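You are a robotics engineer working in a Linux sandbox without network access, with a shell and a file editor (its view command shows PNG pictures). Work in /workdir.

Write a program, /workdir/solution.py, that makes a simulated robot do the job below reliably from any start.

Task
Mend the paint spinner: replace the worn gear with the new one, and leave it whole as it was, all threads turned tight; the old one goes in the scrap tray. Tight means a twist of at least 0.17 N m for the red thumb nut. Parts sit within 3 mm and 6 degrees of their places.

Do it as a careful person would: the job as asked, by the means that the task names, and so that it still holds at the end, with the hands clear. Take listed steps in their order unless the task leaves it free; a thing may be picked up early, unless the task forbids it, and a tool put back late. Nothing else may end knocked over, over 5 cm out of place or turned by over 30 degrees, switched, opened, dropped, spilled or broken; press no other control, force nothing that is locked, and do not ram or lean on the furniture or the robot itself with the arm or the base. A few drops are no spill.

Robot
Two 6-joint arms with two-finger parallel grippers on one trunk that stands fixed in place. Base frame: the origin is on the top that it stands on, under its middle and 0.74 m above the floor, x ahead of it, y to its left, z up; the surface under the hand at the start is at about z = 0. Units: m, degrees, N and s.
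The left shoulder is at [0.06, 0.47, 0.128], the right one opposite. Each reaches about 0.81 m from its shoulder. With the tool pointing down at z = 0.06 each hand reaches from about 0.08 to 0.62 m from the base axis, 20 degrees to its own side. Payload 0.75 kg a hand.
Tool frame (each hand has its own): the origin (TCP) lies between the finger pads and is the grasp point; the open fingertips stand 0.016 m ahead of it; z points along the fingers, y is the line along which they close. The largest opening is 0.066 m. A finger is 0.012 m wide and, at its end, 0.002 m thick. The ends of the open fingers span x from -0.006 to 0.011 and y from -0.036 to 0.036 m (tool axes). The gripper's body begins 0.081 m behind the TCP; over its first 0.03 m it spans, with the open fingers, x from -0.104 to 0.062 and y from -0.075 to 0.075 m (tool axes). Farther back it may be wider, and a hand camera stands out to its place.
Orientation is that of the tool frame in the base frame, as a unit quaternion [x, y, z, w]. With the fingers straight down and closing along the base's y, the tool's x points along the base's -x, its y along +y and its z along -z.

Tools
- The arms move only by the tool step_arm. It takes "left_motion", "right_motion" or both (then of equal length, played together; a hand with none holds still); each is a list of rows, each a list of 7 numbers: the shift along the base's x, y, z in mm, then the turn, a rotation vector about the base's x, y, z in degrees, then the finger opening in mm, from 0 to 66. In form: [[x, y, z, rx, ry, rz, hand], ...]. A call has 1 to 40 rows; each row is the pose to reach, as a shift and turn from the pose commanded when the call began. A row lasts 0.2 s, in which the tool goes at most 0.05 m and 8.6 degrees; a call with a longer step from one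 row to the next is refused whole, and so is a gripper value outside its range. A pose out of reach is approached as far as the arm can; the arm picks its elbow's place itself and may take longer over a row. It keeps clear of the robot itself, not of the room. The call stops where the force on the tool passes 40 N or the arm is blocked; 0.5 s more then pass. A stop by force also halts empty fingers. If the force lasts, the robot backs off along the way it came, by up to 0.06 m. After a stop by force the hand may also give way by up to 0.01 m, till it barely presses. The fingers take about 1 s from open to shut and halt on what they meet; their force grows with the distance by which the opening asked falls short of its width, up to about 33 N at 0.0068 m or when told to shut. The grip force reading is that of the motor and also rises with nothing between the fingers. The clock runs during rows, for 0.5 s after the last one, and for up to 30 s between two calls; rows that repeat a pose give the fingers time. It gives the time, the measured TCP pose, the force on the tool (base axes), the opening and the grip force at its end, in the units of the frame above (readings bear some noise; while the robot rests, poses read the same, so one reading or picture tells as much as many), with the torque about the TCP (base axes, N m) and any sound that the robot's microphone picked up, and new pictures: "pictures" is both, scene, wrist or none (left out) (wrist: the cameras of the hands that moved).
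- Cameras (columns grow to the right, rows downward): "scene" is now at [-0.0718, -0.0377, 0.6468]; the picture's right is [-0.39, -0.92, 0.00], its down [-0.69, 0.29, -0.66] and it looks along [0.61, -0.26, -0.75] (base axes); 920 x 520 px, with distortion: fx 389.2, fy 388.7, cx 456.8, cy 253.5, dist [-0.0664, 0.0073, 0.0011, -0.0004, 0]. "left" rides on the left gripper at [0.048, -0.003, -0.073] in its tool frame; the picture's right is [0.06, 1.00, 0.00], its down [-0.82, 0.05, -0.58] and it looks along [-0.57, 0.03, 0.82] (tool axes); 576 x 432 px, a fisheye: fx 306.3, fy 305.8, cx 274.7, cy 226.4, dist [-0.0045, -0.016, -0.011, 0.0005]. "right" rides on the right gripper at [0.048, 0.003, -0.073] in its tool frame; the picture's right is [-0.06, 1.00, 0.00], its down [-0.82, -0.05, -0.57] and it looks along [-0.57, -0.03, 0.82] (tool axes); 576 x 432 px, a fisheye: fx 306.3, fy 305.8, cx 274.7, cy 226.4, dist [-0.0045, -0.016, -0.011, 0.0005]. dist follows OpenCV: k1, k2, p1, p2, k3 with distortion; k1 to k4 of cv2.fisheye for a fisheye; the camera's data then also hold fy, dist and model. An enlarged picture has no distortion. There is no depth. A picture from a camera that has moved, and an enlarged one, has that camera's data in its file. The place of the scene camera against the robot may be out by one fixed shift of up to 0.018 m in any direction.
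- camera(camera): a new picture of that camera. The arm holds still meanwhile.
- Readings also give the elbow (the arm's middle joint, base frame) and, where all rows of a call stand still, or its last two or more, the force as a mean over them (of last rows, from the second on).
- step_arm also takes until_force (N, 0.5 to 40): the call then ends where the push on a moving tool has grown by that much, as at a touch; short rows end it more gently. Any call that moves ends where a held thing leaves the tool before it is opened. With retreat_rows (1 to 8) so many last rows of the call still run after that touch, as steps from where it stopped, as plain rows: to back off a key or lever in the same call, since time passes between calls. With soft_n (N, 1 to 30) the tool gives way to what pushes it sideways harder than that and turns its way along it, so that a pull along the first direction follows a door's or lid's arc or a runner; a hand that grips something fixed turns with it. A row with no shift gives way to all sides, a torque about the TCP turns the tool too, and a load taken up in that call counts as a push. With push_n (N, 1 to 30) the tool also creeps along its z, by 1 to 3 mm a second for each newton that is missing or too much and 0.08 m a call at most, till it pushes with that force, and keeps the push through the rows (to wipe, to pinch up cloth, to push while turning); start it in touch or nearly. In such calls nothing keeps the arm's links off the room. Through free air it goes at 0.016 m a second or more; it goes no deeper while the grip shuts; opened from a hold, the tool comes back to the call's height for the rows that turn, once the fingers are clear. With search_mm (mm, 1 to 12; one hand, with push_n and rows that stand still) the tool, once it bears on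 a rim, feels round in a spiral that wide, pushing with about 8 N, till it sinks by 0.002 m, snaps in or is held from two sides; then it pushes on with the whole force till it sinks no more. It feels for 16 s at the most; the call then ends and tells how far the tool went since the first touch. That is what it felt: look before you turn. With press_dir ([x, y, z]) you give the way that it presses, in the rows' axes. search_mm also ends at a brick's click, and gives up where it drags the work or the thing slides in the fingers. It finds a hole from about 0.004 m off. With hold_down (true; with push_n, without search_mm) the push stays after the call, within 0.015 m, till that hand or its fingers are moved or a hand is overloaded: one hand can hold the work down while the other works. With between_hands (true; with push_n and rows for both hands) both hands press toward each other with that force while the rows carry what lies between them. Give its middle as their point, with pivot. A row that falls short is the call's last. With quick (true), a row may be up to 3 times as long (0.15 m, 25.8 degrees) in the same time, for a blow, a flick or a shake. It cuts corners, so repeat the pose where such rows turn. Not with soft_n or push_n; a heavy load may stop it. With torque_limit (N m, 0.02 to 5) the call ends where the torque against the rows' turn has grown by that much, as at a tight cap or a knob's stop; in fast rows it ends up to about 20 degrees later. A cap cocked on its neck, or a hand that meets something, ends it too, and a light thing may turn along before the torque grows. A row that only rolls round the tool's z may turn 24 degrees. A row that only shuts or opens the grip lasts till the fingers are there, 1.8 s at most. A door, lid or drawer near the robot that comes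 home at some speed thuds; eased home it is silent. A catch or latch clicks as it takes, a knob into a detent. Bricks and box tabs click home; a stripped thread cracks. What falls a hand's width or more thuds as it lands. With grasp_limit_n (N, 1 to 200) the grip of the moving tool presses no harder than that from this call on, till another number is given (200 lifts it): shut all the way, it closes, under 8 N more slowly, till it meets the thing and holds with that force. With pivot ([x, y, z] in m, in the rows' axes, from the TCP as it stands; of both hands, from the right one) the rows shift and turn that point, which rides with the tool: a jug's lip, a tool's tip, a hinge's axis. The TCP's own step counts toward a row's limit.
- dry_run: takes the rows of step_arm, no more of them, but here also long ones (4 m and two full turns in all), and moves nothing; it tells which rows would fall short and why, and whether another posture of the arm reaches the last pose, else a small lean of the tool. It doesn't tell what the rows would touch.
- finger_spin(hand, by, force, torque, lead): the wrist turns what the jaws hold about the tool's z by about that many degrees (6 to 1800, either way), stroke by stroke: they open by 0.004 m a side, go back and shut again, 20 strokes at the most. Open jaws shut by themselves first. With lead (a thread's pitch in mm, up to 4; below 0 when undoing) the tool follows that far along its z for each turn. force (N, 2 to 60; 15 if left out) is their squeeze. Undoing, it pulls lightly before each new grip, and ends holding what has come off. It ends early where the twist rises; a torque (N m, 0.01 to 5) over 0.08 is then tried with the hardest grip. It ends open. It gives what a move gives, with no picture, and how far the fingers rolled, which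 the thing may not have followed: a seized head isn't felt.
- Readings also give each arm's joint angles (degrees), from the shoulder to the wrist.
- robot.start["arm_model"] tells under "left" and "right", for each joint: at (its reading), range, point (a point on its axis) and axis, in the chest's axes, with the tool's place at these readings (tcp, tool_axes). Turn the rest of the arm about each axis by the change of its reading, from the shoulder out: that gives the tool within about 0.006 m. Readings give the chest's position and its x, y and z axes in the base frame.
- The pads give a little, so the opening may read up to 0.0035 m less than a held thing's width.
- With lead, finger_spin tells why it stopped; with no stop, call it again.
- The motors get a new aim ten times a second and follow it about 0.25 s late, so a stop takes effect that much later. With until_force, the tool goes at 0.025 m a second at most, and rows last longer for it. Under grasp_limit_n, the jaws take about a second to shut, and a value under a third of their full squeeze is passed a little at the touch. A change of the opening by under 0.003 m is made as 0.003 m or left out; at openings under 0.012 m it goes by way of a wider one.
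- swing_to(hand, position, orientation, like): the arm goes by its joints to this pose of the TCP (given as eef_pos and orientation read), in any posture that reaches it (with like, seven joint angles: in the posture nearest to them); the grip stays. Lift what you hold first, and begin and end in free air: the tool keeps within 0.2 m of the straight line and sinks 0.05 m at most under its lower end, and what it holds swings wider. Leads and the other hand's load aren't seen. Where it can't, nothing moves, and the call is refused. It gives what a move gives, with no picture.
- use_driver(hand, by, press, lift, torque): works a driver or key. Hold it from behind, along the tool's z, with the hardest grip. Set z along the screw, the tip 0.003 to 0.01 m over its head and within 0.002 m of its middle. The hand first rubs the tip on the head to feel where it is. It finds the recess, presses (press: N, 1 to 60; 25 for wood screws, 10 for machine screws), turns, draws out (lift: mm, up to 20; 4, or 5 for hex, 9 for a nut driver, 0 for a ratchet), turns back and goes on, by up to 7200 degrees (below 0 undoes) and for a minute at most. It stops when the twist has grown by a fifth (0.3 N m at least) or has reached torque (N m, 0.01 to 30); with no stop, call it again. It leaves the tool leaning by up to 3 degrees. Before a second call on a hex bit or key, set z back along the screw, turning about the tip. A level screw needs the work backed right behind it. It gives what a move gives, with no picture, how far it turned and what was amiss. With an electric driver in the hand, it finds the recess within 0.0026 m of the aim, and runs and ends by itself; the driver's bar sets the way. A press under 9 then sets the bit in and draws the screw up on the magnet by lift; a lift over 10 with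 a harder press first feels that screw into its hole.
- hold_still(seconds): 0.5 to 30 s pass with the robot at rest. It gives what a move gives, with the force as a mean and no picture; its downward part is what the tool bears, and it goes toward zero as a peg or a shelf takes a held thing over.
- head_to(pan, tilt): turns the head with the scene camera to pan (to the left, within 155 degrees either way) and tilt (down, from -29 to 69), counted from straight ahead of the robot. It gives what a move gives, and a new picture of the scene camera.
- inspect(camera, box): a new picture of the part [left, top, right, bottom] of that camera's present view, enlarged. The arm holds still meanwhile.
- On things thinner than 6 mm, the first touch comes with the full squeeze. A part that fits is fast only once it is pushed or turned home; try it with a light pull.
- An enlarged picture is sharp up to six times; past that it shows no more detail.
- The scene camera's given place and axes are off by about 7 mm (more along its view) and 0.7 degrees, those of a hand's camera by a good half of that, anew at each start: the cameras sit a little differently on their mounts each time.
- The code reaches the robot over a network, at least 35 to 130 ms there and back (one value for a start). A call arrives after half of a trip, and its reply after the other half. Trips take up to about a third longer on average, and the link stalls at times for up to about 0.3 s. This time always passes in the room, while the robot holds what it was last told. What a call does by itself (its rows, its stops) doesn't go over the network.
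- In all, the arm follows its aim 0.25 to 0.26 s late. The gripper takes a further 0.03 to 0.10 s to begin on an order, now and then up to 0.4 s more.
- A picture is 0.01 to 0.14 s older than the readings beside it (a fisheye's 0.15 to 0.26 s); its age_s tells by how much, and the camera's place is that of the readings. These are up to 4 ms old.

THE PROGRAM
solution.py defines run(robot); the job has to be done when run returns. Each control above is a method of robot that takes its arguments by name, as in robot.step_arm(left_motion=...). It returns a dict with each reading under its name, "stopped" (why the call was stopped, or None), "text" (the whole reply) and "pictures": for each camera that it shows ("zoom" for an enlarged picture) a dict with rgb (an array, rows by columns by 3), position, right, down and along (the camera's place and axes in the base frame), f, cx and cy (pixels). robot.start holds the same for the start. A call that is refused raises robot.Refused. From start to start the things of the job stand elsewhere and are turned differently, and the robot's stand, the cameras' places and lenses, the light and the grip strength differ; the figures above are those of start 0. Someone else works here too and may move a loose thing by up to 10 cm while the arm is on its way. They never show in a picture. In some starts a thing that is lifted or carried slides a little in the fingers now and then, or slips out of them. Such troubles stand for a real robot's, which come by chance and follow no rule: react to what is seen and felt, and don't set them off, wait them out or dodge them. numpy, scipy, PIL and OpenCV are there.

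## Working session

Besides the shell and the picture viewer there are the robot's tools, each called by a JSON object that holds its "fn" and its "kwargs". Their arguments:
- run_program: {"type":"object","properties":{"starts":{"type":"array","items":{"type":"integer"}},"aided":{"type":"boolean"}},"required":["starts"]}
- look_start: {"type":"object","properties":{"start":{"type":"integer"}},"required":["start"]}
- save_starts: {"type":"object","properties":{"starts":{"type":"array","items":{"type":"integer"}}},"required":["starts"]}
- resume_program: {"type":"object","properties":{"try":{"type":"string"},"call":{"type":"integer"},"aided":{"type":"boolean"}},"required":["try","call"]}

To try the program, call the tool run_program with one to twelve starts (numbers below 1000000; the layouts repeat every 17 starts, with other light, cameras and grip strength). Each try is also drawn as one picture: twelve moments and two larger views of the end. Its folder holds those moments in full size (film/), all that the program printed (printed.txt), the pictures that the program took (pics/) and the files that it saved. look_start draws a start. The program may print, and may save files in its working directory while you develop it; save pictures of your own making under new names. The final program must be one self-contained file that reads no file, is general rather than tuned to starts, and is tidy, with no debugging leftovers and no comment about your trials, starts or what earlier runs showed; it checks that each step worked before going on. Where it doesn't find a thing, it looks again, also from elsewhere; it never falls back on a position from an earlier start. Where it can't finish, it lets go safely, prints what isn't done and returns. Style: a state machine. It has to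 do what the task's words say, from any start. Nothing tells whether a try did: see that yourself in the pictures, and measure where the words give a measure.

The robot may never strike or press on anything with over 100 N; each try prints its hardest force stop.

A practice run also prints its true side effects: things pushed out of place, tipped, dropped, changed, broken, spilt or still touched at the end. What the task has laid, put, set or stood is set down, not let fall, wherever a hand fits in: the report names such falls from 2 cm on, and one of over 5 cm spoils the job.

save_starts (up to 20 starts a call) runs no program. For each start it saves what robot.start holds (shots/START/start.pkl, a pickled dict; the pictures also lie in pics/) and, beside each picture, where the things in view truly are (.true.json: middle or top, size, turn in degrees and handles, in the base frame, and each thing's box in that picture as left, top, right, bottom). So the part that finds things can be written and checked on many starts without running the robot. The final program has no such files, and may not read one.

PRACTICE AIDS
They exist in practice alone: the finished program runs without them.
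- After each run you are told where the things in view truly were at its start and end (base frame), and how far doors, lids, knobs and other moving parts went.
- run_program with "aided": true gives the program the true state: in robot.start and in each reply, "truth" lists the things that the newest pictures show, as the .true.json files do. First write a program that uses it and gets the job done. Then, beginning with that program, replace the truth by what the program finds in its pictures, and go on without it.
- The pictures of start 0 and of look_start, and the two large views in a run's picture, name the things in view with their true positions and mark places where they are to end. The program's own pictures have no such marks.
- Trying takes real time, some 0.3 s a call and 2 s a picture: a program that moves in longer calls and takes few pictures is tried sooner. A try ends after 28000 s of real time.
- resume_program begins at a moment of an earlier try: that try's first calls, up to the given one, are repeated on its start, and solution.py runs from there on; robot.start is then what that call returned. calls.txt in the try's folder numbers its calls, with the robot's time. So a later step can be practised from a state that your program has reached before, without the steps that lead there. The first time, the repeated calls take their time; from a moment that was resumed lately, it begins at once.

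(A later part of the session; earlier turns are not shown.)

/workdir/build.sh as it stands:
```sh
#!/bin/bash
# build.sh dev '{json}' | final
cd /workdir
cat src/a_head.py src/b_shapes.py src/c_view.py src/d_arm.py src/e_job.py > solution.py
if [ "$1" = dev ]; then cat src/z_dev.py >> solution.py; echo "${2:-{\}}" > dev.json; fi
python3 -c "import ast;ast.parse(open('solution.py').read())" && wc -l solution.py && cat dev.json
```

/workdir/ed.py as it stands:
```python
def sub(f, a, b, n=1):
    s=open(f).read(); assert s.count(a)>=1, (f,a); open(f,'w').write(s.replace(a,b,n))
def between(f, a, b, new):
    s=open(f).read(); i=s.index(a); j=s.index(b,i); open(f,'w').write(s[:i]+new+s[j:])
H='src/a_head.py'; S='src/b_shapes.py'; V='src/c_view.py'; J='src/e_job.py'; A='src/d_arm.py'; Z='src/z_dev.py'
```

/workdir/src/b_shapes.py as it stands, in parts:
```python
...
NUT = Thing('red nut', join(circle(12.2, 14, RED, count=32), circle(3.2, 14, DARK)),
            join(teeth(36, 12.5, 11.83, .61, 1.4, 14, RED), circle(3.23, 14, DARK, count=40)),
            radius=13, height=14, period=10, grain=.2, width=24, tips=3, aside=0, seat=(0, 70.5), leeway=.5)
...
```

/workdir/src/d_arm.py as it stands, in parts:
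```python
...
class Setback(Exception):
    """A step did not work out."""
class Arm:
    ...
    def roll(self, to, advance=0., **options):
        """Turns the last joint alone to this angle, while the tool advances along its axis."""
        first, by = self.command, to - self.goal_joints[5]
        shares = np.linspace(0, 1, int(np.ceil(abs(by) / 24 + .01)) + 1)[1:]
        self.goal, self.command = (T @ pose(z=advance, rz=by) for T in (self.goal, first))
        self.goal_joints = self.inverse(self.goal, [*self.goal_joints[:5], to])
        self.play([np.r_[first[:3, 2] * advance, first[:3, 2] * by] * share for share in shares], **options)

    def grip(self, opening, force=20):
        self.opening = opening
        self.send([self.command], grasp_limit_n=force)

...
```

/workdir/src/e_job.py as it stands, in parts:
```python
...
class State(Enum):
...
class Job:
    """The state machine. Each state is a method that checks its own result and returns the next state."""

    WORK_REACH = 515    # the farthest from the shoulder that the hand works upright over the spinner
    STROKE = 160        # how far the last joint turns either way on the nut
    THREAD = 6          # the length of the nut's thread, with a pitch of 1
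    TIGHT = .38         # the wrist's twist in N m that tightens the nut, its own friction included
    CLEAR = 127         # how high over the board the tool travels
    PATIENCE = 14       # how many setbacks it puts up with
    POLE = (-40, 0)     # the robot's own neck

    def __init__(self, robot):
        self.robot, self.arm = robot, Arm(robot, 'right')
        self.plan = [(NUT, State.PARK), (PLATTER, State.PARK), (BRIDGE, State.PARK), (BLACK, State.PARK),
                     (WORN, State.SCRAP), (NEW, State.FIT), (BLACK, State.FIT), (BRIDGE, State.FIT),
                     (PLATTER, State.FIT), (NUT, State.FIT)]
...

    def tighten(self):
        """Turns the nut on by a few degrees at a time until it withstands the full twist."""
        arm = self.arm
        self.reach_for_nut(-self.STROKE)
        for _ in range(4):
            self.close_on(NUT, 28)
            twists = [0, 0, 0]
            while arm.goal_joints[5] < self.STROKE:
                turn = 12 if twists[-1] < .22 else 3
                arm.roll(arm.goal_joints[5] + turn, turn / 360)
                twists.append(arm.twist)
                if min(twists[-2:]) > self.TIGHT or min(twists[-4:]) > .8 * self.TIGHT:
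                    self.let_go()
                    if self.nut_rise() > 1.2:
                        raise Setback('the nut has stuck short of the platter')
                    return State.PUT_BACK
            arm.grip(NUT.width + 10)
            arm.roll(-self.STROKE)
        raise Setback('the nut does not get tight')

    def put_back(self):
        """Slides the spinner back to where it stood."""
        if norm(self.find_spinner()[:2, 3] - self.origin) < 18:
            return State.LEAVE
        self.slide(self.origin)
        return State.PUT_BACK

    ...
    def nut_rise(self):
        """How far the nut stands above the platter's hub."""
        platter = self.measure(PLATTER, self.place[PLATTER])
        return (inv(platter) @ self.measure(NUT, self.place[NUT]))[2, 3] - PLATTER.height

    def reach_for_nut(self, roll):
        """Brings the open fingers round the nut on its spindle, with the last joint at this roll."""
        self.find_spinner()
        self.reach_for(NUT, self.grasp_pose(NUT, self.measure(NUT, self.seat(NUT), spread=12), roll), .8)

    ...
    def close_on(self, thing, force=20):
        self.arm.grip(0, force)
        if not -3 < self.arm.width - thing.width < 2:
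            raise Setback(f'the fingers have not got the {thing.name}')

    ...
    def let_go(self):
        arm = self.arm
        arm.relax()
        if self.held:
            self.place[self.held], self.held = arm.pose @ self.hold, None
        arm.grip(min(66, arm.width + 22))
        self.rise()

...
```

View /workdir/runs/020_start5/film.png

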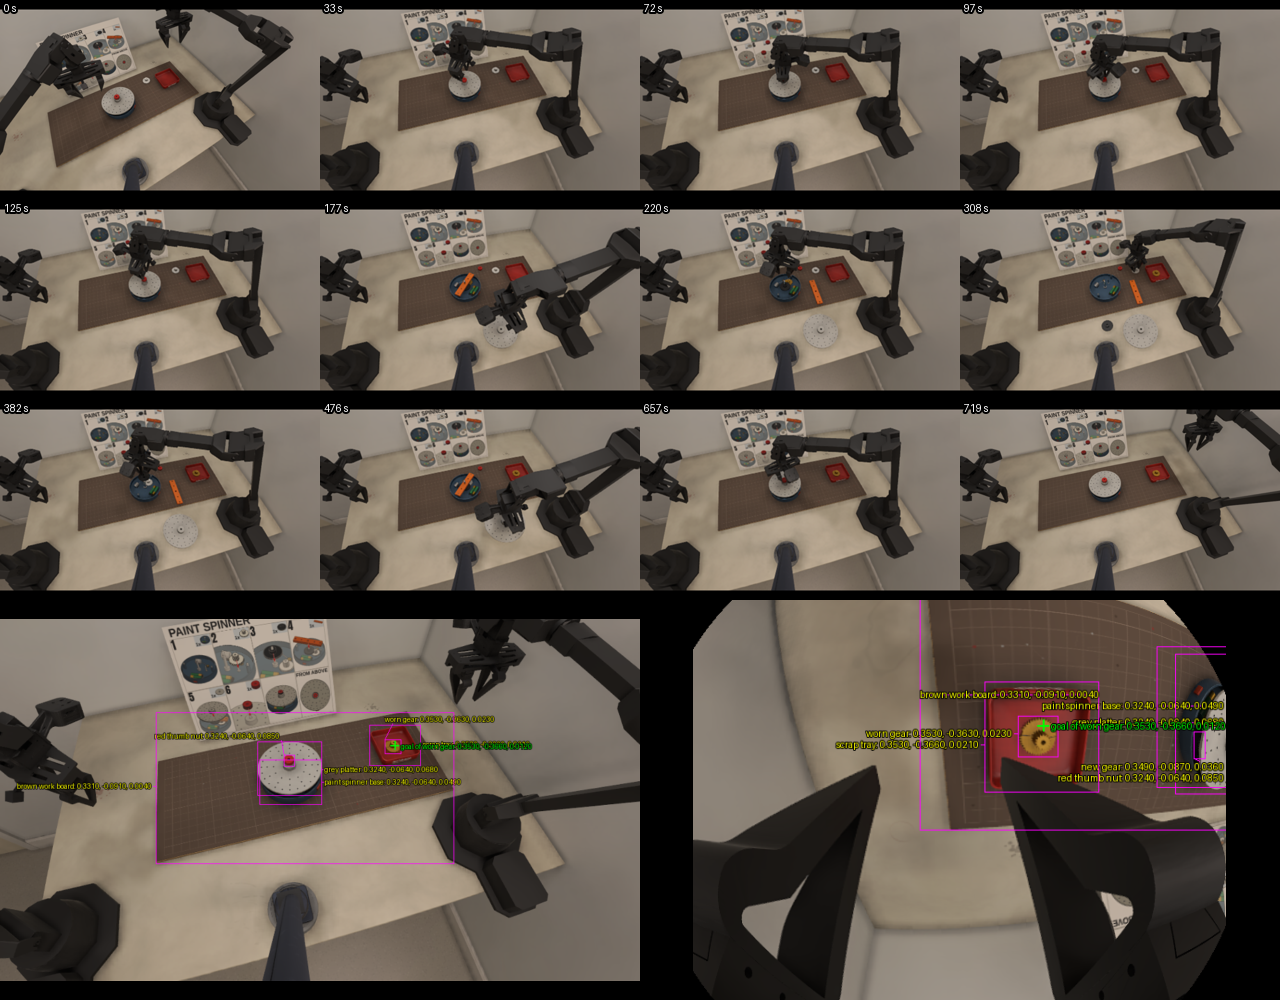

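```bash
cd /workdir; cat > /tmp/e.py <<'EOF'
from ed import *
sub(J,"    TIGHT = .38         # the wrist's twist in N m that tightens the nut, its own friction included\n","    TIGHT = .17         # the least twist in N m that counts as tight\n")
between(J,"    def tighten(self):","    def put_back(self):",'''    def tighten(self):
        """Turns the nut on by a few degrees at a time until the twist, less the wrist's friction, is ample."""
        arm, twists = self.arm, [.1] * 9
        self.reach_for_nut(-self.STROKE)
        for _ in range(4):
            self.close_on(NUT, 28)
            turn = 3
            while arm.goal_joints[5] < self.STROKE:
                arm.roll(arm.goal_joints[5] + turn, turn / 360)
                twists.append(arm.twist)
                strain = np.array(twists) - np.median(twists)
                if strain[-3:].min() > 1.4 * self.TIGHT or strain[-8:].min() > 1.1 * self.TIGHT:
                    self.let_go()
                    if self.nut_rise() > 1.2:
                        raise Setback('the nut has stuck short of the platter')
                    print(f'The nut has taken a twist of {strain[-3:].mean():.2f} N m.')
                    return State.PUT_BACK
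                turn = 12 if strain[-1] < .1 else 3
            arm.grip(NUT.width + 10)
            arm.roll(-self.STROKE)
        raise Setback('the nut does not get tight')

''')
EOF
PYTHONPATH=. python3 /tmp/e.py; ./build.sh dev '{"const":{"PATIENCE":8}}'
```

```text
1232 solution.py
{"const":{"PATIENCE":8}}
```

{"fn": "run_program", "kwargs": {"starts": [18,19,20,21,23,24,25,26,27,28,29,30]}}

```text
start 18: the program ran to its end; ended at 831 s after 571 calls; force stops 0; side effects: none; picture: runs/021_start18/film.png
truly, at the start (base frame, m): paint spinner base middle [0.408, -0.03, 0.049], turned -80.0 degrees; new gear middle [0.396, -0.226, 0.019], turned -151.0 degrees; grey platter middle [0.408, -0.03, 0.068], turned -80.0 degrees; red thumb nut middle [0.408, -0.03, 0.085], turned -80.0 degrees; spinner scrap top [0.371, -0.323, 0.012], turned -90.0 degrees; scrap tray middle [0.371, -0.323, 0.021], turned -90.0 degrees; brown work board middle [0.353, -0.048, 0.004], turned -90.0 degrees; leaflet middle [0.629, -0.127, 0.133], turned -91.0 degrees
truly, at the end (base frame, m): paint spinner base middle [0.406, -0.027, 0.049], turned -84.0 degrees; new gear middle [0.409, -0.061, 0.036], turned -95.0 degrees; orange gear bridge middle [0.406, -0.027, 0.053], turned -84.0 degrees; grey platter middle [0.406, -0.027, 0.068], turned -54.0 degrees; red thumb nut middle [0.406, -0.027, 0.085], turned -12.0 degrees; worn gear middle [0.371, -0.32, 0.023], turned -157.0 degrees; spinner scrap top [0.372, -0.323, 0.012], turned -90.0 degrees; scrap tray middle [0.372, -0.323, 0.021], turned -90.0 degrees
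1.9, -2.1, 0.3] q7 129.7 tw 0.37
[548 800s]     roll [357.7 -75.1  98.7] e [-0.1   0.29  1.93  0.04  0.02  1.27] w 22.2 F [4.0, 3.9, 0.5] q7 132.7 tw 0.45
[550 802s]     grip [357.4 -75.   98.9] e [-0.3   0.1   0.2   0.08  0.09  0.33] w 44.4 F [2.5, 3.4, -0.6] q7 132.4 tw 0.02
[551 803s]     move [358.4 -74.4 138. ] e [ 0.72  0.69  3.68  0.17 -0.15  0.14] w 44.4 F [-1.1, -1.8, -1.1]
[552 803s]   see platter m 0.94 [357.3 -75.3  57.5] tilt [0.2 0. ] yaw -83.6 d [-0.5 -0.9 -0. ] 0.1s
[553 803s]   see red nut m 0.94 [358.1 -74.9  78.1] tilt [ 0.  -0.2] yaw -88.1 d [-0.1  0.7 -1.3] 0.3s
The nut has taken a twist of 0.28 N m.
[553 803s] STATE PUT_BACK  real 3654
[554 809s]     move [359.6 -72.  136.3] e [ 0.45  1.19  2.04  0.2  -0.13  0.01] w 44.4 F [4.9, 7.0, 1.4]
[555 809s]   see platter m 0.81 [357.7 -73.5  57.1] tilt [ 0.  -0.1] yaw -83.6 d [ 0.4  1.8 -0.4] 0.1s
[556 810s]     move [356.  -76.6 137.7] e [ 0.7   0.31  3.75  0.45 -0.23  0.29] w 53.3 F [1.9, 3.6, 0.8]
[557 813s]     settle [359.3 -70.9 103.6] e [ 0.03  0.66  2.25  0.08 -0.1   0.24] w 53.3 F [3.0, 2.9, -0.1]
[558 813s]   see platter m 0.90 [357.8 -74.6  57.6] tilt [-0.2  0. ] yaw -83.6 d [ 0.1 -1.1  0.5] 0.1s
[559 815s]     press [358.9 -71.   87.3] e [ 0.29  1.44  2.04  0.37 -0.22  0.1 ] w 53.3 F [1.4, 0.8, 2.8]
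[560 815s]     press [358.5 -71.2  85.4] e [ 0.05  1.46  3.14  0.41 -0.16  0.06] w 53.3 F [-0.3, 0.4, 2.9]
[561 816s]     press [358.  -71.9  83.4] e [-0.39  0.85  2.26  0.42 -0.03  0.06] w 53.3 F [-1.2, -1.3, 1.6]
[563 818s]     grip [358.8 -74.   83.4] e [ 0.87 -2.09  0.04 -0.24  0.27  0.01] w 30.7 F [-0.4, 0.0, -0.2] q7 0.7 tw -0.01
[564 821s]     press [395.9 -32.1  83. ] e [-8.61 -3.72 -0.41 -1.38  1.4   0.2 ] w 30.7 F [-18.7, -20.8, 2.2]
[565 822s]     press [403.  -25.8  83.2] e [-11.52   0.44  -0.2   -1.27   1.7    0.47] w 30.7 F [-19.3, -19.3, 1.6]
[567 824s]     grip [401.8 -25.9  83.9] e [-1.21 -0.1   0.72  0.06  0.41  0.23] w 52.5 F [-5.0, -5.7, -3.3] q7 -0.8 tw -0.03
[568 825s]     move [402.2 -24.2 136.5] e [-0.85  1.58  2.27  0.45 -0.03  0.16] w 52.5 F [2.1, 4.1, 1.7]
[568 825s] STATE PUT_BACK  real 3746
[569 826s]     move [399.  -29.9 134.9] e [-0.16  0.7   0.98  0.31  0.07 -0.05] w 52.5 F [4.9, 5.4, 1.3]
[570 826s]   see platter m 0.81 [400.3 -26.7  57.4] tilt [ 0.1 -0. ] yaw -83.2 d [-1.   0.2  0.1] 0.2s
[570 826s] STATE LEAVE  real 3750
[571 831s]     move [ 291.  -461.7  231.6] e [ 0.94 -1.68  1.62  0.16  0.07  0.26] w 52.5 F [2.0, 0.1, 0.9]
The spinner is mended.

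start 19: the program ran to its end; ended at 780 s after 519 calls; force stops 0; side effects: none; picture: runs/021_start19/film.png
truly, at the start (base frame, m): paint spinner base middle [0.308, -0.048, 0.049], turned -76.0 degrees; new gear middle [0.458, -0.071, 0.019], turned -5.0 degrees; orange gear bridge middle [0.308, -0.048, 0.053], turned -76.0 degrees; grey platter middle [0.308, -0.048, 0.068], turned -76.0 degrees; red thumb nut middle [0.308, -0.048, 0.085], turned -76.0 degrees; spinner scrap top [0.275, -0.3, 0.012], turned 49.0 degrees; brown work board middle [0.338, -0.069, 0.004], turned -90.0 degrees; scrap tray middle [0.275, -0.3, 0.021], turned 49.0 degrees; leaflet middle [0.622, -0.102, 0.133], turned -88.0 degrees
truly, at the end (base frame, m): paint spinner base middle [0.307, -0.049, 0.049], turned -76.0 degrees; new gear middle [0.315, -0.082, 0.036], turned 49.0 degrees; orange gear bridge middle [0.307, -0.049, 0.053], turned -76.0 degrees; grey platter middle [0.307, -0.049, 0.068], turned -46.0 degrees; red thumb nut middle [0.307, -0.049, 0.085], turned -28.0 degrees; worn gear middle [0.275, -0.301, 0.023], turned -154.0 degrees; spinner scrap top [0.276, -0.3, 0.012], turned 49.0 degrees; scrap tray middle [0.276, -0.3, 0.021], turned 49.0 degrees
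754s]     grip [305.5 -49.1  99.5] e [ 0.89 -0.4  -0.19 -0.01  0.11  0.17] w 34.2 F [2.7, 3.6, -0.4] q7 166.5 tw 0.10
[500 757s]     roll [305.9 -49.2 100.3] e [ 1.29 -0.4   0.61  0.04 -0.11 -0.75] w 34.2 F [2.6, 4.3, -0.1] q7 -159.3 tw -0.08
[501 758s]     grip [306.6 -49.3 100.3] e [ 1.99 -0.5   0.6   0.07 -0.22 -0.28] w 23.4 F [-1.2, -1.5, 0.7] q7 -159.8 tw -0.16
[502 759s]     roll [306.6 -49.3 100.3] e [ 1.99 -0.5   0.61  0.03 -0.13  0.54] w 23.4 F [-0.2, -1.0, -0.4] q7 -157.7 tw 0.10
[503 760s]     roll [306.8 -49.6 100.3] e [ 2.19 -0.8   0.65 -0.01 -0.22  0.72] w 23.4 F [3.2, 4.1, 0.3] q7 -145.9 tw 0.23
[504 761s]     roll [306.4 -49.8 100.3] e [ 1.79 -1.    0.66 -0.06 -0.02  0.44] w 23.0 F [0.0, -3.5, 0.3] q7 -142.6 tw 0.19
[505 762s]     roll [306.7 -49.9 100.3] e [ 2.09 -1.1   0.69 -0.08 -0.11  0.9 ] w 22.3 F [2.8, 3.8, 0.3] q7 -131.1 tw 0.25
[506 763s]     roll [306.5 -49.9 100.3] e [ 1.89 -1.1   0.7  -0.1  -0.02  0.46] w 22.3 F [-0.4, -1.9, -0.6] q7 -127.7 tw 0.29
[507 763s]     roll [306.5 -49.9 100.3] e [ 1.89 -1.1   0.71 -0.1  -0.04  0.71] w 22.3 F [4.8, 6.1, 0.5] q7 -124.9 tw 0.29
[508 764s]     roll [306.6 -50.  100.3] e [ 1.99 -1.2   0.71  0.   -0.17  0.62] w 22.3 F [1.3, 1.9, -0.1] q7 -121.8 tw 0.31
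[509 765s]     roll [306.5 -50.  100.3] e [ 1.89 -1.2   0.72  0.   -0.08  0.86] w 22.3 F [-0.9, -2.0, -0.1] q7 -119.1 tw 0.35
[510 766s]     roll [306.4 -50.1 100.4] e [ 1.79 -1.3   0.83 -0.01 -0.11  0.65] w 22.3 F [-2.4, -5.6, 0.6] q7 -115.8 tw 0.43
[511 767s]     roll [306.4 -50.1 100.4] e [ 1.78 -1.3   0.84 -0.   -0.01  0.89] w 22.3 F [0.6, -0.8, -0.2] q7 -113.1 tw 0.43
[513 769s]     grip [306.2 -50.4 100.5] e [-0.2  -0.3   0.11 -0.11  0.01 -0.11] w 44.3 F [0.4, 1.7, -1.7] q7 -113.0 tw -0.01
[514 770s]     move [306.8 -48.6 138.7] e [ 0.41  1.49  2.8   0.45 -0.04 -0.14] w 44.3 F [4.5, 7.6, 2.8]
[515 770s]   see platter m 1.00 [305.3 -50.5  59.5] tilt [ 0.1 -0.1] yaw -76.0 d [-0.8 -0.5 -0. ] 0.2s
[516 770s]   see red nut m 0.91 [305.7 -50.3  80.4] tilt [ 0.3 -0.4] yaw -84.7 d [-0.  -0.2 -0.8] 0.3s
The nut has taken a twist of 0.30 N m.
[516 770s] STATE PUT_BACK  real 3556
[517 776s]     move [306.8 -48.5 137.4] e [ 0.16 -0.02  1.52  0.05  0.09 -0.35] w 44.3 F [0.1, 1.0, -0.5]
[518 776s]   see platter m 1.00 [305.7 -50.6  59.7] tilt [-0. -0.] yaw -76.0 d [ 0.4 -0.1  0.1] 0.1s
[518 776s] STATE LEAVE  real 3567
[519 780s]     move [ 288.1 -459.3  231.2] e [-2.23  0.65  1.19  0.07  0.23 -0.04] w 44.3 F [-0.2, 0.5, -0.9]
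The spinner is mended.

start 20: the program ran to its end; ended at 809 s after 573 calls; force stops 0; side effects: none; picture: runs/021_start20/film.png
truly, at the start (base frame, m): paint spinner base middle [0.397, -0.027, 0.049], turned -92.0 degrees; new gear middle [0.4, -0.162, 0.019], turned -78.0 degrees; grey platter middle [0.397, -0.027, 0.068], turned -92.0 degrees; red thumb nut middle [0.397, -0.027, 0.085], turned -92.0 degrees; spinner scrap top [0.37, -0.279, 0.012], turned -88.0 degrees; brown work board middle [0.342, -0.005, 0.004], turned -88.0 degrees; scrap tray middle [0.37, -0.279, 0.021], turned -88.0 degrees; leaflet middle [0.621, -0.047, 0.133], turned -90.0 degrees
truly, at the end (base frame, m): paint spinner base middle [0.404, -0.03, 0.049], turned -95.0 degrees; new gear middle [0.401, -0.064, 0.036], turned -28.0 degrees; orange gear bridge middle [0.404, -0.029, 0.053], turned -95.0 degrees; grey platter middle [0.405, -0.03, 0.068], turned 25.0 degrees; red thumb nut middle [0.404, -0.03, 0.085], turned -6.0 degrees; worn gear middle [0.371, -0.279, 0.023], turned -153.0 degrees; spinner scrap top [0.37, -0.279, 0.012], turned -88.0 degrees; scrap tray middle [0.37, -0.279, 0.021], turned -88.0 degrees; brown work board middle [0.342, -0.005, 0.004], turned -88.0 degrees
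.2  84.5] e [ 24.61 -24.5   -0.28  -1.38  -0.29  -2.59] w 31.4 F [-7.6, -21.7, 0.2]
[549 778s]     press [413.2 -31.9  84.7] e [ 34.96 -29.93  -0.05  -1.08  -1.03  -3.57] w 31.4 F [18.2, 5.0, 1.0]
[550 779s]     press [386.7 -11.9  85. ] e [ 19.05 -15.22   0.24  -0.85  -0.89  -1.65] w 31.4 F [7.3, 4.3, -6.1]
[551 780s]     press [373.8  -3.5  84.9] e [-9.68  7.98  0.11  0.26  0.25  0.6 ] w 31.4 F [7.4, 17.3, -1.0]
[553 782s]     grip [373.6  -3.4  85. ] e [-0.21  0.1   0.09  0.25  0.    0.01] w 53.5 F [2.0, 4.4, -0.7] q7 2.8 tw -0.08
[554 784s]     move [374.   -3.3 137. ] e [ 0.2   0.11  0.91  0.42 -0.2   0.05] w 53.5 F [3.9, 7.3, 2.4]
PUT_BACK: the spinner does not slide
[554 784s] STATE RECOVER  real 3833
[556 785s]     grip [373.9  -2.8 137.1] e [-0.1   0.5   0.08  0.21  0.11 -0.08] w 66.0 F [5.0, 7.3, 2.6] q7 2.8 tw 0.03
[557 786s] STATE PUT_BACK  real 3837
[558 787s]     move [370.5  -9.1 135.3] e [ 0.87  1.85 -0.47  0.37  0.1   0.32] w 66.0 F [7.0, 10.3, 2.6]
[559 787s]   see platter m 0.78 [372.5  -5.7  59. ] tilt [-0.1 -0.2] yaw -92.5 d [ 0.9  0.7 -0.6] 0.1s
[560 789s]     move [372.6  -9.1 136.4] e [ 2.55  0.26  0.64  0.34 -0.15 -0.12] w 54.1 F [7.2, 10.2, 2.0]
[561 792s]     settle [374.1  -5.  105.9] e [ 0.4  -1.13  2.59  0.29 -0.09  0.15] w 54.1 F [-3.4, -5.2, -2.6]
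[562 792s]   see platter m 0.91 [372.   -5.7  59.7] tilt [ 0.  -0.1] yaw -92.5 d [-0.5 -0.   0.6] 0.1s
[563 793s]     press [373.8  -4.9  82.6] e [ 0.62 -0.17 -4.81 -0.4   0.39  0.11] w 54.1 F [-6.6, -10.6, -1.0]
[565 796s]     grip [373.9  -3.2  84.3] e [ 0.1   1.7   1.69  0.3  -0.1   0.1 ] w 31.4 F [4.2, 6.4, 1.6] q7 -0.3 tw 0.01
[566 797s]     press [373.5  -4.   84.4] e [-29.09  25.19   1.86   1.36   0.82   2.86] w 31.7 F [1.7, 16.9, 0.8]
[567 799s]     press [400.7 -23.9  84. ] e [-31.37  29.12   1.38   1.72   1.22   3.81] w 31.7 F [-6.4, 4.6, 4.2]
[569 801s]     grip [404.5 -25.9  84.1] e [ 3.87 -2.02  0.09  0.32 -0.05 -0.51] w 53.5 F [4.6, 5.5, 0.7] q7 -8.9 tw -0.10
[570 802s]     move [404.6 -25.6 138.6] e [ 3.93 -1.71  2.52  0.22 -0.23 -0.29] w 53.5 F [-0.6, -0.9, -2.0]
[570 802s] STATE PUT_BACK  real 3919
[571 804s]     move [398.7 -31.  135.1] e [ 1.11  0.27 -0.64  0.15 -0.29  0.44] w 53.5 F [5.4, 6.4, 2.0]
[572 804s]   see platter m 0.73 [407.4 -32.9  59.3] tilt [-0.3 -0.1] yaw -94.2 d [ 9.1 -6.9 -0.1] 0.5s
[572 804s] STATE LEAVE  real 3923
[573 808s]     move [ 293.9 -459.4  231.2] e [ 3.58  0.58  1.15  0.03  0.01 -0.2 ] w 53.5 F [1.2, 1.2, 1.3]
The spinner is mended.

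start 21: the program ran to its end; ended at 817 s after 572 calls; force stops 0; side effects: none; picture: runs/021_start21/film.png
truly, at the start (base frame, m): paint spinner base middle [0.334, -0.03, 0.049], turned -90.0 degrees; new gear middle [0.38, -0.195, 0.019], turned 74.0 degrees; grey platter middle [0.334, -0.03, 0.068], turned -90.0 degrees; red thumb nut middle [0.334, -0.03, 0.085], turned -90.0 degrees; spinner scrap top [0.345, -0.384, 0.012], turned -91.0 degrees; brown work board middle [0.331, -0.109, 0.004], turned -91.0 degrees; scrap tray middle [0.345, -0.384, 0.021], turned -91.0 degrees; leaflet middle [0.608, 0.017, 0.133], turned -91.0 degrees
truly, at the end (base frame, m): paint spinner base middle [0.339, -0.03, 0.049], turned -99.0 degrees; new gear middle [0.334, -0.064, 0.036], turned 113.0 degrees; orange gear bridge middle [0.339, -0.03, 0.053], turned -98.0 degrees; grey platter middle [0.339, -0.03, 0.068], turned -62.0 degrees; red thumb nut middle [0.339, -0.03, 0.085], turned -54.0 degrees; worn gear middle [0.345, -0.384, 0.023], turned -176.0 degrees; spinner scrap top [0.345, -0.384, 0.012], turned -91.0 degrees; scrap tray middle [0.345, -0.384, 0.021], turned -91.0 degrees; brown work board middle [0.331, -0.109, 0.004], turned -91.0 degrees
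 tw 0.38
[549 788s]     roll [323.  -58.5  99.1] e [-1.79  0.69  0.21 -0.09  0.28  1.41] w 22.2 F [1.0, 2.3, 1.3] q7 -95.3 tw 0.38
[550 789s]     roll [323.1 -58.4  99. ] e [-1.69  0.79  0.12 -0.09  0.25  1.29] w 22.2 F [1.4, 2.8, 1.0] q7 -92.1 tw 0.39
[552 791s]     grip [322.3 -59.3 100.5] e [-0.8  -0.8   1.53 -0.3   0.21 -0.  ] w 44.3 F [-4.5, -7.5, -2.9] q7 -92.1 tw -0.06
[553 792s]     move [322.6 -59.7 137.4] e [-0.58 -1.21  2.37 -0.11  0.03 -0.03] w 44.3 F [-3.9, -6.6, -3.9]
[554 792s]   see platter m 1.00 [323.  -59.9  58.6] tilt [0.1 0.2] yaw -91.4 d [-2.2 -2.3  0.1] 0.1s
[555 792s]   see red nut m 0.93 [323.9 -59.3  79.1] tilt [0. 0.] yaw -89.8 d [-0.9 -0.7 -1. ] 0.3s
The nut has taken a twist of 0.25 N m.
[555 792s] STATE PUT_BACK  real 3863
[556 797s]     move [325.1 -57.  136.2] e [ 0.56  0.54  1.19 -0.19 -0.15 -0.16] w 44.3 F [4.2, 7.6, 0.2]
[557 797s]   see platter m 0.99 [323.7 -58.7  58.5] tilt [0.1 0. ] yaw -91.3 d [ 0.7  1.2 -0.1] 0.1s
[558 798s]     move [324.5 -54.9 135.7] e [-0.6   1.7   0.75  0.16  0.09 -0.02] w 53.3 F [6.4, 9.0, 1.6]
[559 801s]     settle [325.6 -56.  104.8] e [-0.13 -0.5   2.33 -0.15 -0.    0.01] w 53.3 F [-1.0, -1.2, -0.7]
[560 801s]   see platter m 1.00 [322.9 -59.9  58.3] tilt [0.1 0.2] yaw -91.3 d [-0.8 -1.2 -0.2] 0.1s
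[561 802s]     press [324.9 -55.5  86.7] e [-0.11  0.97  0.97  0.29  0.    0.02] w 53.3 F [-1.5, -1.7, 1.8]
[562 803s]     press [325.1 -55.4  85.2] e [ 0.18  1.22  1.45  0.49 -0.12  0.02] w 53.3 F [-1.4, -0.4, 2.5]
[564 806s]     grip [325.4 -56.2  85.4] e [ 0.3  -0.8   0.21 -0.16  0.05 -0.16] w 31.5 F [-1.6, -1.5, -0.9] q7 -1.1 tw 0.00
[565 807s]     press [334.5 -37.9  84.9] e [  1.82 -11.34  -0.34  -1.82   0.98  -0.79] w 31.5 F [-11.9, -24.7, 2.5]
[566 808s]     press [338.2 -26.8  84.8] e [  6.59 -11.55  -0.45  -1.82   0.71  -0.95] w 31.5 F [-11.5, -24.5, 0.5]
[568 810s]     grip [338.2 -27.1  85.7] e [-0.   -0.3   0.92 -0.21  0.15 -0.1 ] w 53.4 F [-5.2, -6.6, -3.4] q7 0.5 tw -0.05
[569 811s]     move [337.8 -27.4 136.5] e [-0.4  -0.6   1.48  0.39 -0.12 -0.03] w 53.4 F [4.9, 7.2, 3.2]
[569 811s] STATE PUT_BACK  real 3939
[570 813s]     move [338.5 -26.8 135.6] e [ 0.81 -0.2   0.69  0.12  0.02 -0.06] w 53.4 F [-0.5, -1.5, -1.0]
[571 813s]   see platter m 1.00 [334.9 -31.8  58.4] tilt [0.2 0.2] yaw -91.7 d [-0.4 -0.6  0.7] 0.1s
[571 813s] STATE LEAVE  real 3943
[572 817s]     move [ 289.8 -460.9  232.7] e [-0.29 -0.89  2.66  0.03  0.11 -0.29] w 53.4 F [-0.6, -0.7, -0.4]
The spinner is mended.

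start 23: the program ran to its end; ended at 898 s after 574 calls; force stops 0; side effects: none; picture: runs/021_start23/film.png
truly, at the start (base frame, m): paint spinner base middle [0.277, -0.009, 0.049], turned -58.0 degrees; new gear middle [0.416, -0.181, 0.019], turned -28.0 degrees; grey platter middle [0.277, -0.009, 0.068], turned -58.0 degrees; red thumb nut middle [0.277, -0.009, 0.085], turned -58.0 degrees; spinner scrap top [0.36, -0.306, 0.012], turned -88.0 degrees; scrap tray middle [0.36, -0.306, 0.021], turned -88.0 degrees; brown work board middle [0.332, -0.031, 0.004], turned -88.0 degrees; leaflet middle [0.62, -0.07, 0.133], turned -91.0 degrees
truly, at the end (base frame, m): paint spinner base middle [0.274, -0.009, 0.049], turned -57.0 degrees; new gear middle [0.293, -0.037, 0.036], turned 61.0 degrees; orange gear bridge middle [0.274, -0.009, 0.053], turned -57.0 degrees; grey platter middle [0.275, -0.009, 0.068], turned 3.0 degrees; red thumb nut middle [0.274, -0.009, 0.085], turned -25.0 degrees; worn gear middle [0.361, -0.305, 0.023], turned -155.0 degrees; spinner scrap top [0.36, -0.306, 0.012], turned -88.0 degrees; scrap tray middle [0.36, -0.306, 0.021], turned -88.0 degrees; brown work board middle [0.332, -0.031, 0.004], turned -88.0 degrees
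[554 873s]     roll [279.2 -10.2  98.3] e [-0.3   0.31  1.62  0.15 -0.06 -0.46] w 34.3 F [2.2, 5.9, 0.4] q7 -159.5 tw -0.07
[555 874s]     grip [278.9 -10.3  98.3] e [-0.6   0.21  1.62  0.15 -0.06  0.05] w 23.7 F [2.1, 6.3, 0.9] q7 -160.0 tw 0.02
[556 875s]     roll [278.9 -10.4  98.3] e [-0.6   0.11  1.62  0.06 -0.09  0.59] w 23.7 F [4.1, 8.1, 0.1] q7 -157.5 tw 0.16
[557 876s]     roll [278.9 -10.6  98.3] e [-0.61 -0.09  1.66  0.08 -0.14  0.91] w 23.4 F [-1.8, -4.8, 0.2] q7 -145.8 tw 0.23
[558 877s]     roll [279.4 -10.4  98.3] e [-0.1   0.11  1.67  0.1  -0.12  0.6 ] w 22.9 F [3.4, 6.9, 0.2] q7 -142.5 tw 0.10
[559 878s]     roll [279.1 -10.6  98.4] e [-0.4  -0.09  1.8   0.08 -0.06  0.84] w 22.4 F [-2.2, -4.5, -0.3] q7 -130.8 tw 0.24
[560 878s]     roll [279.1 -10.6  98.4] e [-0.41 -0.09  1.81  0.01 -0.16  0.62] w 22.4 F [4.2, 8.5, 0.1] q7 -127.5 tw 0.30
[561 879s]     roll [279.2 -10.5  98.4] e [-0.3   0.01  1.82  0.02 -0.14  1.2 ] w 22.4 F [4.2, 6.0, 0.3] q7 -125.1 tw 0.36
[562 880s]     roll [279.  -10.6  98.4] e [-0.51 -0.08  1.83  0.05 -0.23  1.1 ] w 22.4 F [-2.5, -5.2, -0.1] q7 -121.9 tw 0.35
[563 881s]     roll [279.  -10.6  98.4] e [-0.51 -0.09  1.83  0.07 -0.1   1.12] w 22.2 F [3.2, 8.2, 1.1] q7 -119.0 tw 0.32
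[564 882s]     roll [278.9 -10.6  98.4] e [-0.61 -0.08  1.84 -0.02 -0.19  1.25] w 22.2 F [-2.2, -6.2, -0.6] q7 -116.1 tw 0.40
[565 883s]     roll [279.  -10.6  98.4] e [-0.51 -0.09  1.85  0.   -0.16  0.93] w 22.2 F [3.2, 5.3, -0.3] q7 -112.8 tw 0.47
[566 884s]     roll [279.2 -10.6  98.4] e [-0.3  -0.09  1.86  0.02 -0.14  1.29] w 22.4 F [4.3, 6.6, -0.1] q7 -110.2 tw 0.50
[568 886s]     grip [279.2 -10.6  98.4] e [-0.   -0.    0.    0.    0.   -0.12] w 44.3 F [-0.8, -1.1, -1.0] q7 -110.1 tw 0.02
[569 888s]     move [278.5 -11.7 138. ] e [-0.68 -1.11  3.25  0.1  -0.13  0.03] w 44.3 F [-0.7, -1.6, -2.2]
[570 888s]   see platter m 1.00 [278.2 -10.8  58.3] tilt [0.  0.1] yaw -57.0 d [-0.6 -1.9  0.9] 0.1s
[571 888s]   see red nut m 0.91 [278.6 -10.4  78.9] tilt [-0.1 -0. ] yaw -51.8 d [ 0.1 -0.1 -0.7] 0.3s
The nut has taken a twist of 0.34 N m.
[571 888s] STATE PUT_BACK  real 3835
[572 893s]     move [278.5  -7.6 137.3] e [-0.84  0.73  2.61  0.15  0.17  0.39] w 44.3 F [3.1, 5.4, 0.7]
[573 893s]   see platter m 1.00 [278.6 -10.   58.3] tilt [-0. -0.] yaw -57.0 d [ 0.4  0.8 -0.1] 0.1s
[573 893s] STATE LEAVE  real 3846
[574 898s]     move [ 290.6 -460.7  232.4] e [ 0.63 -0.73  2.36  0.01 -0.07 -0.15] w 44.3 F [-1.2, 1.2, -0.7]
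The spinner is mended.

start 24: the program ran to its end; ended at 1019 s after 680 calls; force stops 0; side effects: none; picture: runs/021_start24/film.png
truly, at the start (base frame, m): paint spinner base middle [0.361, 0.034, 0.049], turned -102.0 degrees; new gear middle [0.402, -0.108, 0.019], turned -93.0 degrees; grey platter middle [0.361, 0.034, 0.068], turned -102.0 degrees; red thumb nut middle [0.361, 0.034, 0.085], turned -102.0 degrees; spinner scrap top [0.273, -0.184, 0.012], turned 11.0 degrees; scrap tray middle [0.273, -0.184, 0.021], turned 11.0 degrees; brown work board middle [0.337, -0.05, 0.004], turned -92.0 degrees; leaflet middle [0.631, -0.05, 0.133], turned -90.0 degrees
truly, at the end (base frame, m): paint spinner base middle [0.479, 0.069, 0.047], turned -111.0 degrees; new gear middle [0.466, 0.037, 0.035], turned -71.0 degrees; orange gear bridge middle [0.479, 0.069, 0.052], turned -111.0 degrees; grey platter middle [0.479, 0.068, 0.066], turned -51.0 degrees; red thumb nut middle [0.481, 0.068, 0.083], turned -71.0 degrees; worn gear middle [0.274, -0.181, 0.022], turned -130.0 degrees; spinner scrap top [0.273, -0.183, 0.012], turned 11.0 degrees; scrap tray middle [0.273, -0.183, 0.021], turned 11.0 degrees; brown work board middle [0.338, -0.05, 0.004], turned -92.0 degrees
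een
[645 939s] STATE RECOVER  real 4130
[647 943s]     grip [538.5 -92.9 125.4] e [ 0.44  0.7   1.41  0.15 -0.24  0.02] w 65.8 F [-1.8, -1.7, -0.9] q7 -0.5 tw 0.03
[648 944s] STATE PUT_BACK  real 4139
[649 946s]     move [388.3   9.1 129.8] e [-1.93  0.97 -1.31 -0.19  0.19  0.22] w 65.8 F [-4.7, -5.7, -3.8]
[650 946s]   see platter m 0.19 [398.3  17.8  57. ] tilt [ 0.3 -1.2] yaw -109.9 d [-0.6 -3.  -0.1] 2.1s
[651 953s]     move [ 291.9 -458.4  229.5] e [ 1.88  1.5  -0.55  0.28 -0.16  0.05] w 65.8 F [1.3, 0.8, 1.1]
[653 959s]     move [347.  -52.1 228.7] e [-0.82  1.16 -1.27 -0.1   0.1   0.45] w 65.8 F [-1.9, -2.6, -2.6]
[655 963s]     move [324.8  71.7 225.5] e [-0.07 -0.22 -4.49 -0.32  0.34  0.31] w 65.8 F [-3.3, -5.7, -4.7]
[658 970s]     move [473.4 -30.7 228.2] e [ 0.41 -0.34 -1.85 -0.13  0.08  0.12] w 65.8 F [-0.9, -0.9, -1.9]
[660 975s]     move [537.7 -92.5 124.7] e [ 0.48 -1.1  -2.43  0.07  0.16  0.18] w 65.8 F [2.1, 1.4, -1.2]
[661 975s]   see platter m 0.18 [564.5 -85.6  41.2] tilt [ 0.8 -0.4] yaw -119.3 d [  5.6 -11.4 -16. ] 2.2s
PUT_BACK: the platter is nowhere to be seen
[661 975s] STATE RECOVER  real 4214
[663 979s]     grip [538.2 -91.8 125.5] e [ 0.4   1.11  1.37  0.41 -0.23 -0.11] w 65.8 F [3.9, 3.8, 0.4] q7 -0.4 tw -0.02
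[664 980s] STATE PUT_BACK  real 4223
[665 982s]     move [388.5  11.  128.4] e [-1.63  2.96 -2.69 -0.1   0.22  0.39] w 65.8 F [-1.9, -0.3, -2.1]
[666 982s]   see platter m 0.18 [406.3  14.3  59.8] tilt [-0.9 -1.1] yaw -130.8 d [ 7.4 -6.6  2.7] 2.3s
[667 989s]     move [ 291.7 -459.2  228.9] e [ 1.72  0.68 -1.06  0.28 -0.07  0.28] w 65.8 F [-0.5, 0.6, -0.9]
[669 995s]     move [345.4 -52.3 228.8] e [-2.34  0.95 -1.21  0.1   0.2   0.6 ] w 65.8 F [-3.9, -5.6, -3.6]
[671 999s]     move [325.1  71.9 227.2] e [ 0.18 -0.1  -2.83 -0.34  0.31  0.1 ] w 65.8 F [-2.0, -4.9, -3.6]
[674 1007s]     move [474.4 -30.1 226.8] e [ 1.43  0.23 -3.18 -0.07 -0.13 -0.04] w 65.8 F [2.6, 2.6, 0.6]
[676 1011s]     move [538.6 -93.1 124.6] e [ 0.59  0.14 -2.9  -0.12  0.28 -0.05] w 65.8 F [2.9, 2.9, -2.7]
[677 1011s]   see platter m 0.21 [518.1 -77.6  76.2] tilt [0.9 2.5] yaw -105.7 d [-40.8  -1.   19. ] 2.1s
PUT_BACK: the platter is nowhere to be seen
[677 1011s] STATE GIVE_UP  real 4301
[679 1015s]     grip [539.4 -92.5 125.8] e [ 0.79  0.94  1.25  0.27 -0.3  -0.03] w 65.8 F [4.7, 2.7, 0.5] q7 -0.2 tw -0.08
[680 1019s]     move [ 292.2 -460.   228.8] e [ 2.22 -0.12 -1.2   0.05 -0.18  0.16] w 65.8 F [1.9, -0.6, 1.0]
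Not done: put the spinner back.

start 25: the program ran to its end; ended at 1047 s after 633 calls; force stops 0; side effects: none; picture: runs/021_start25/film.png
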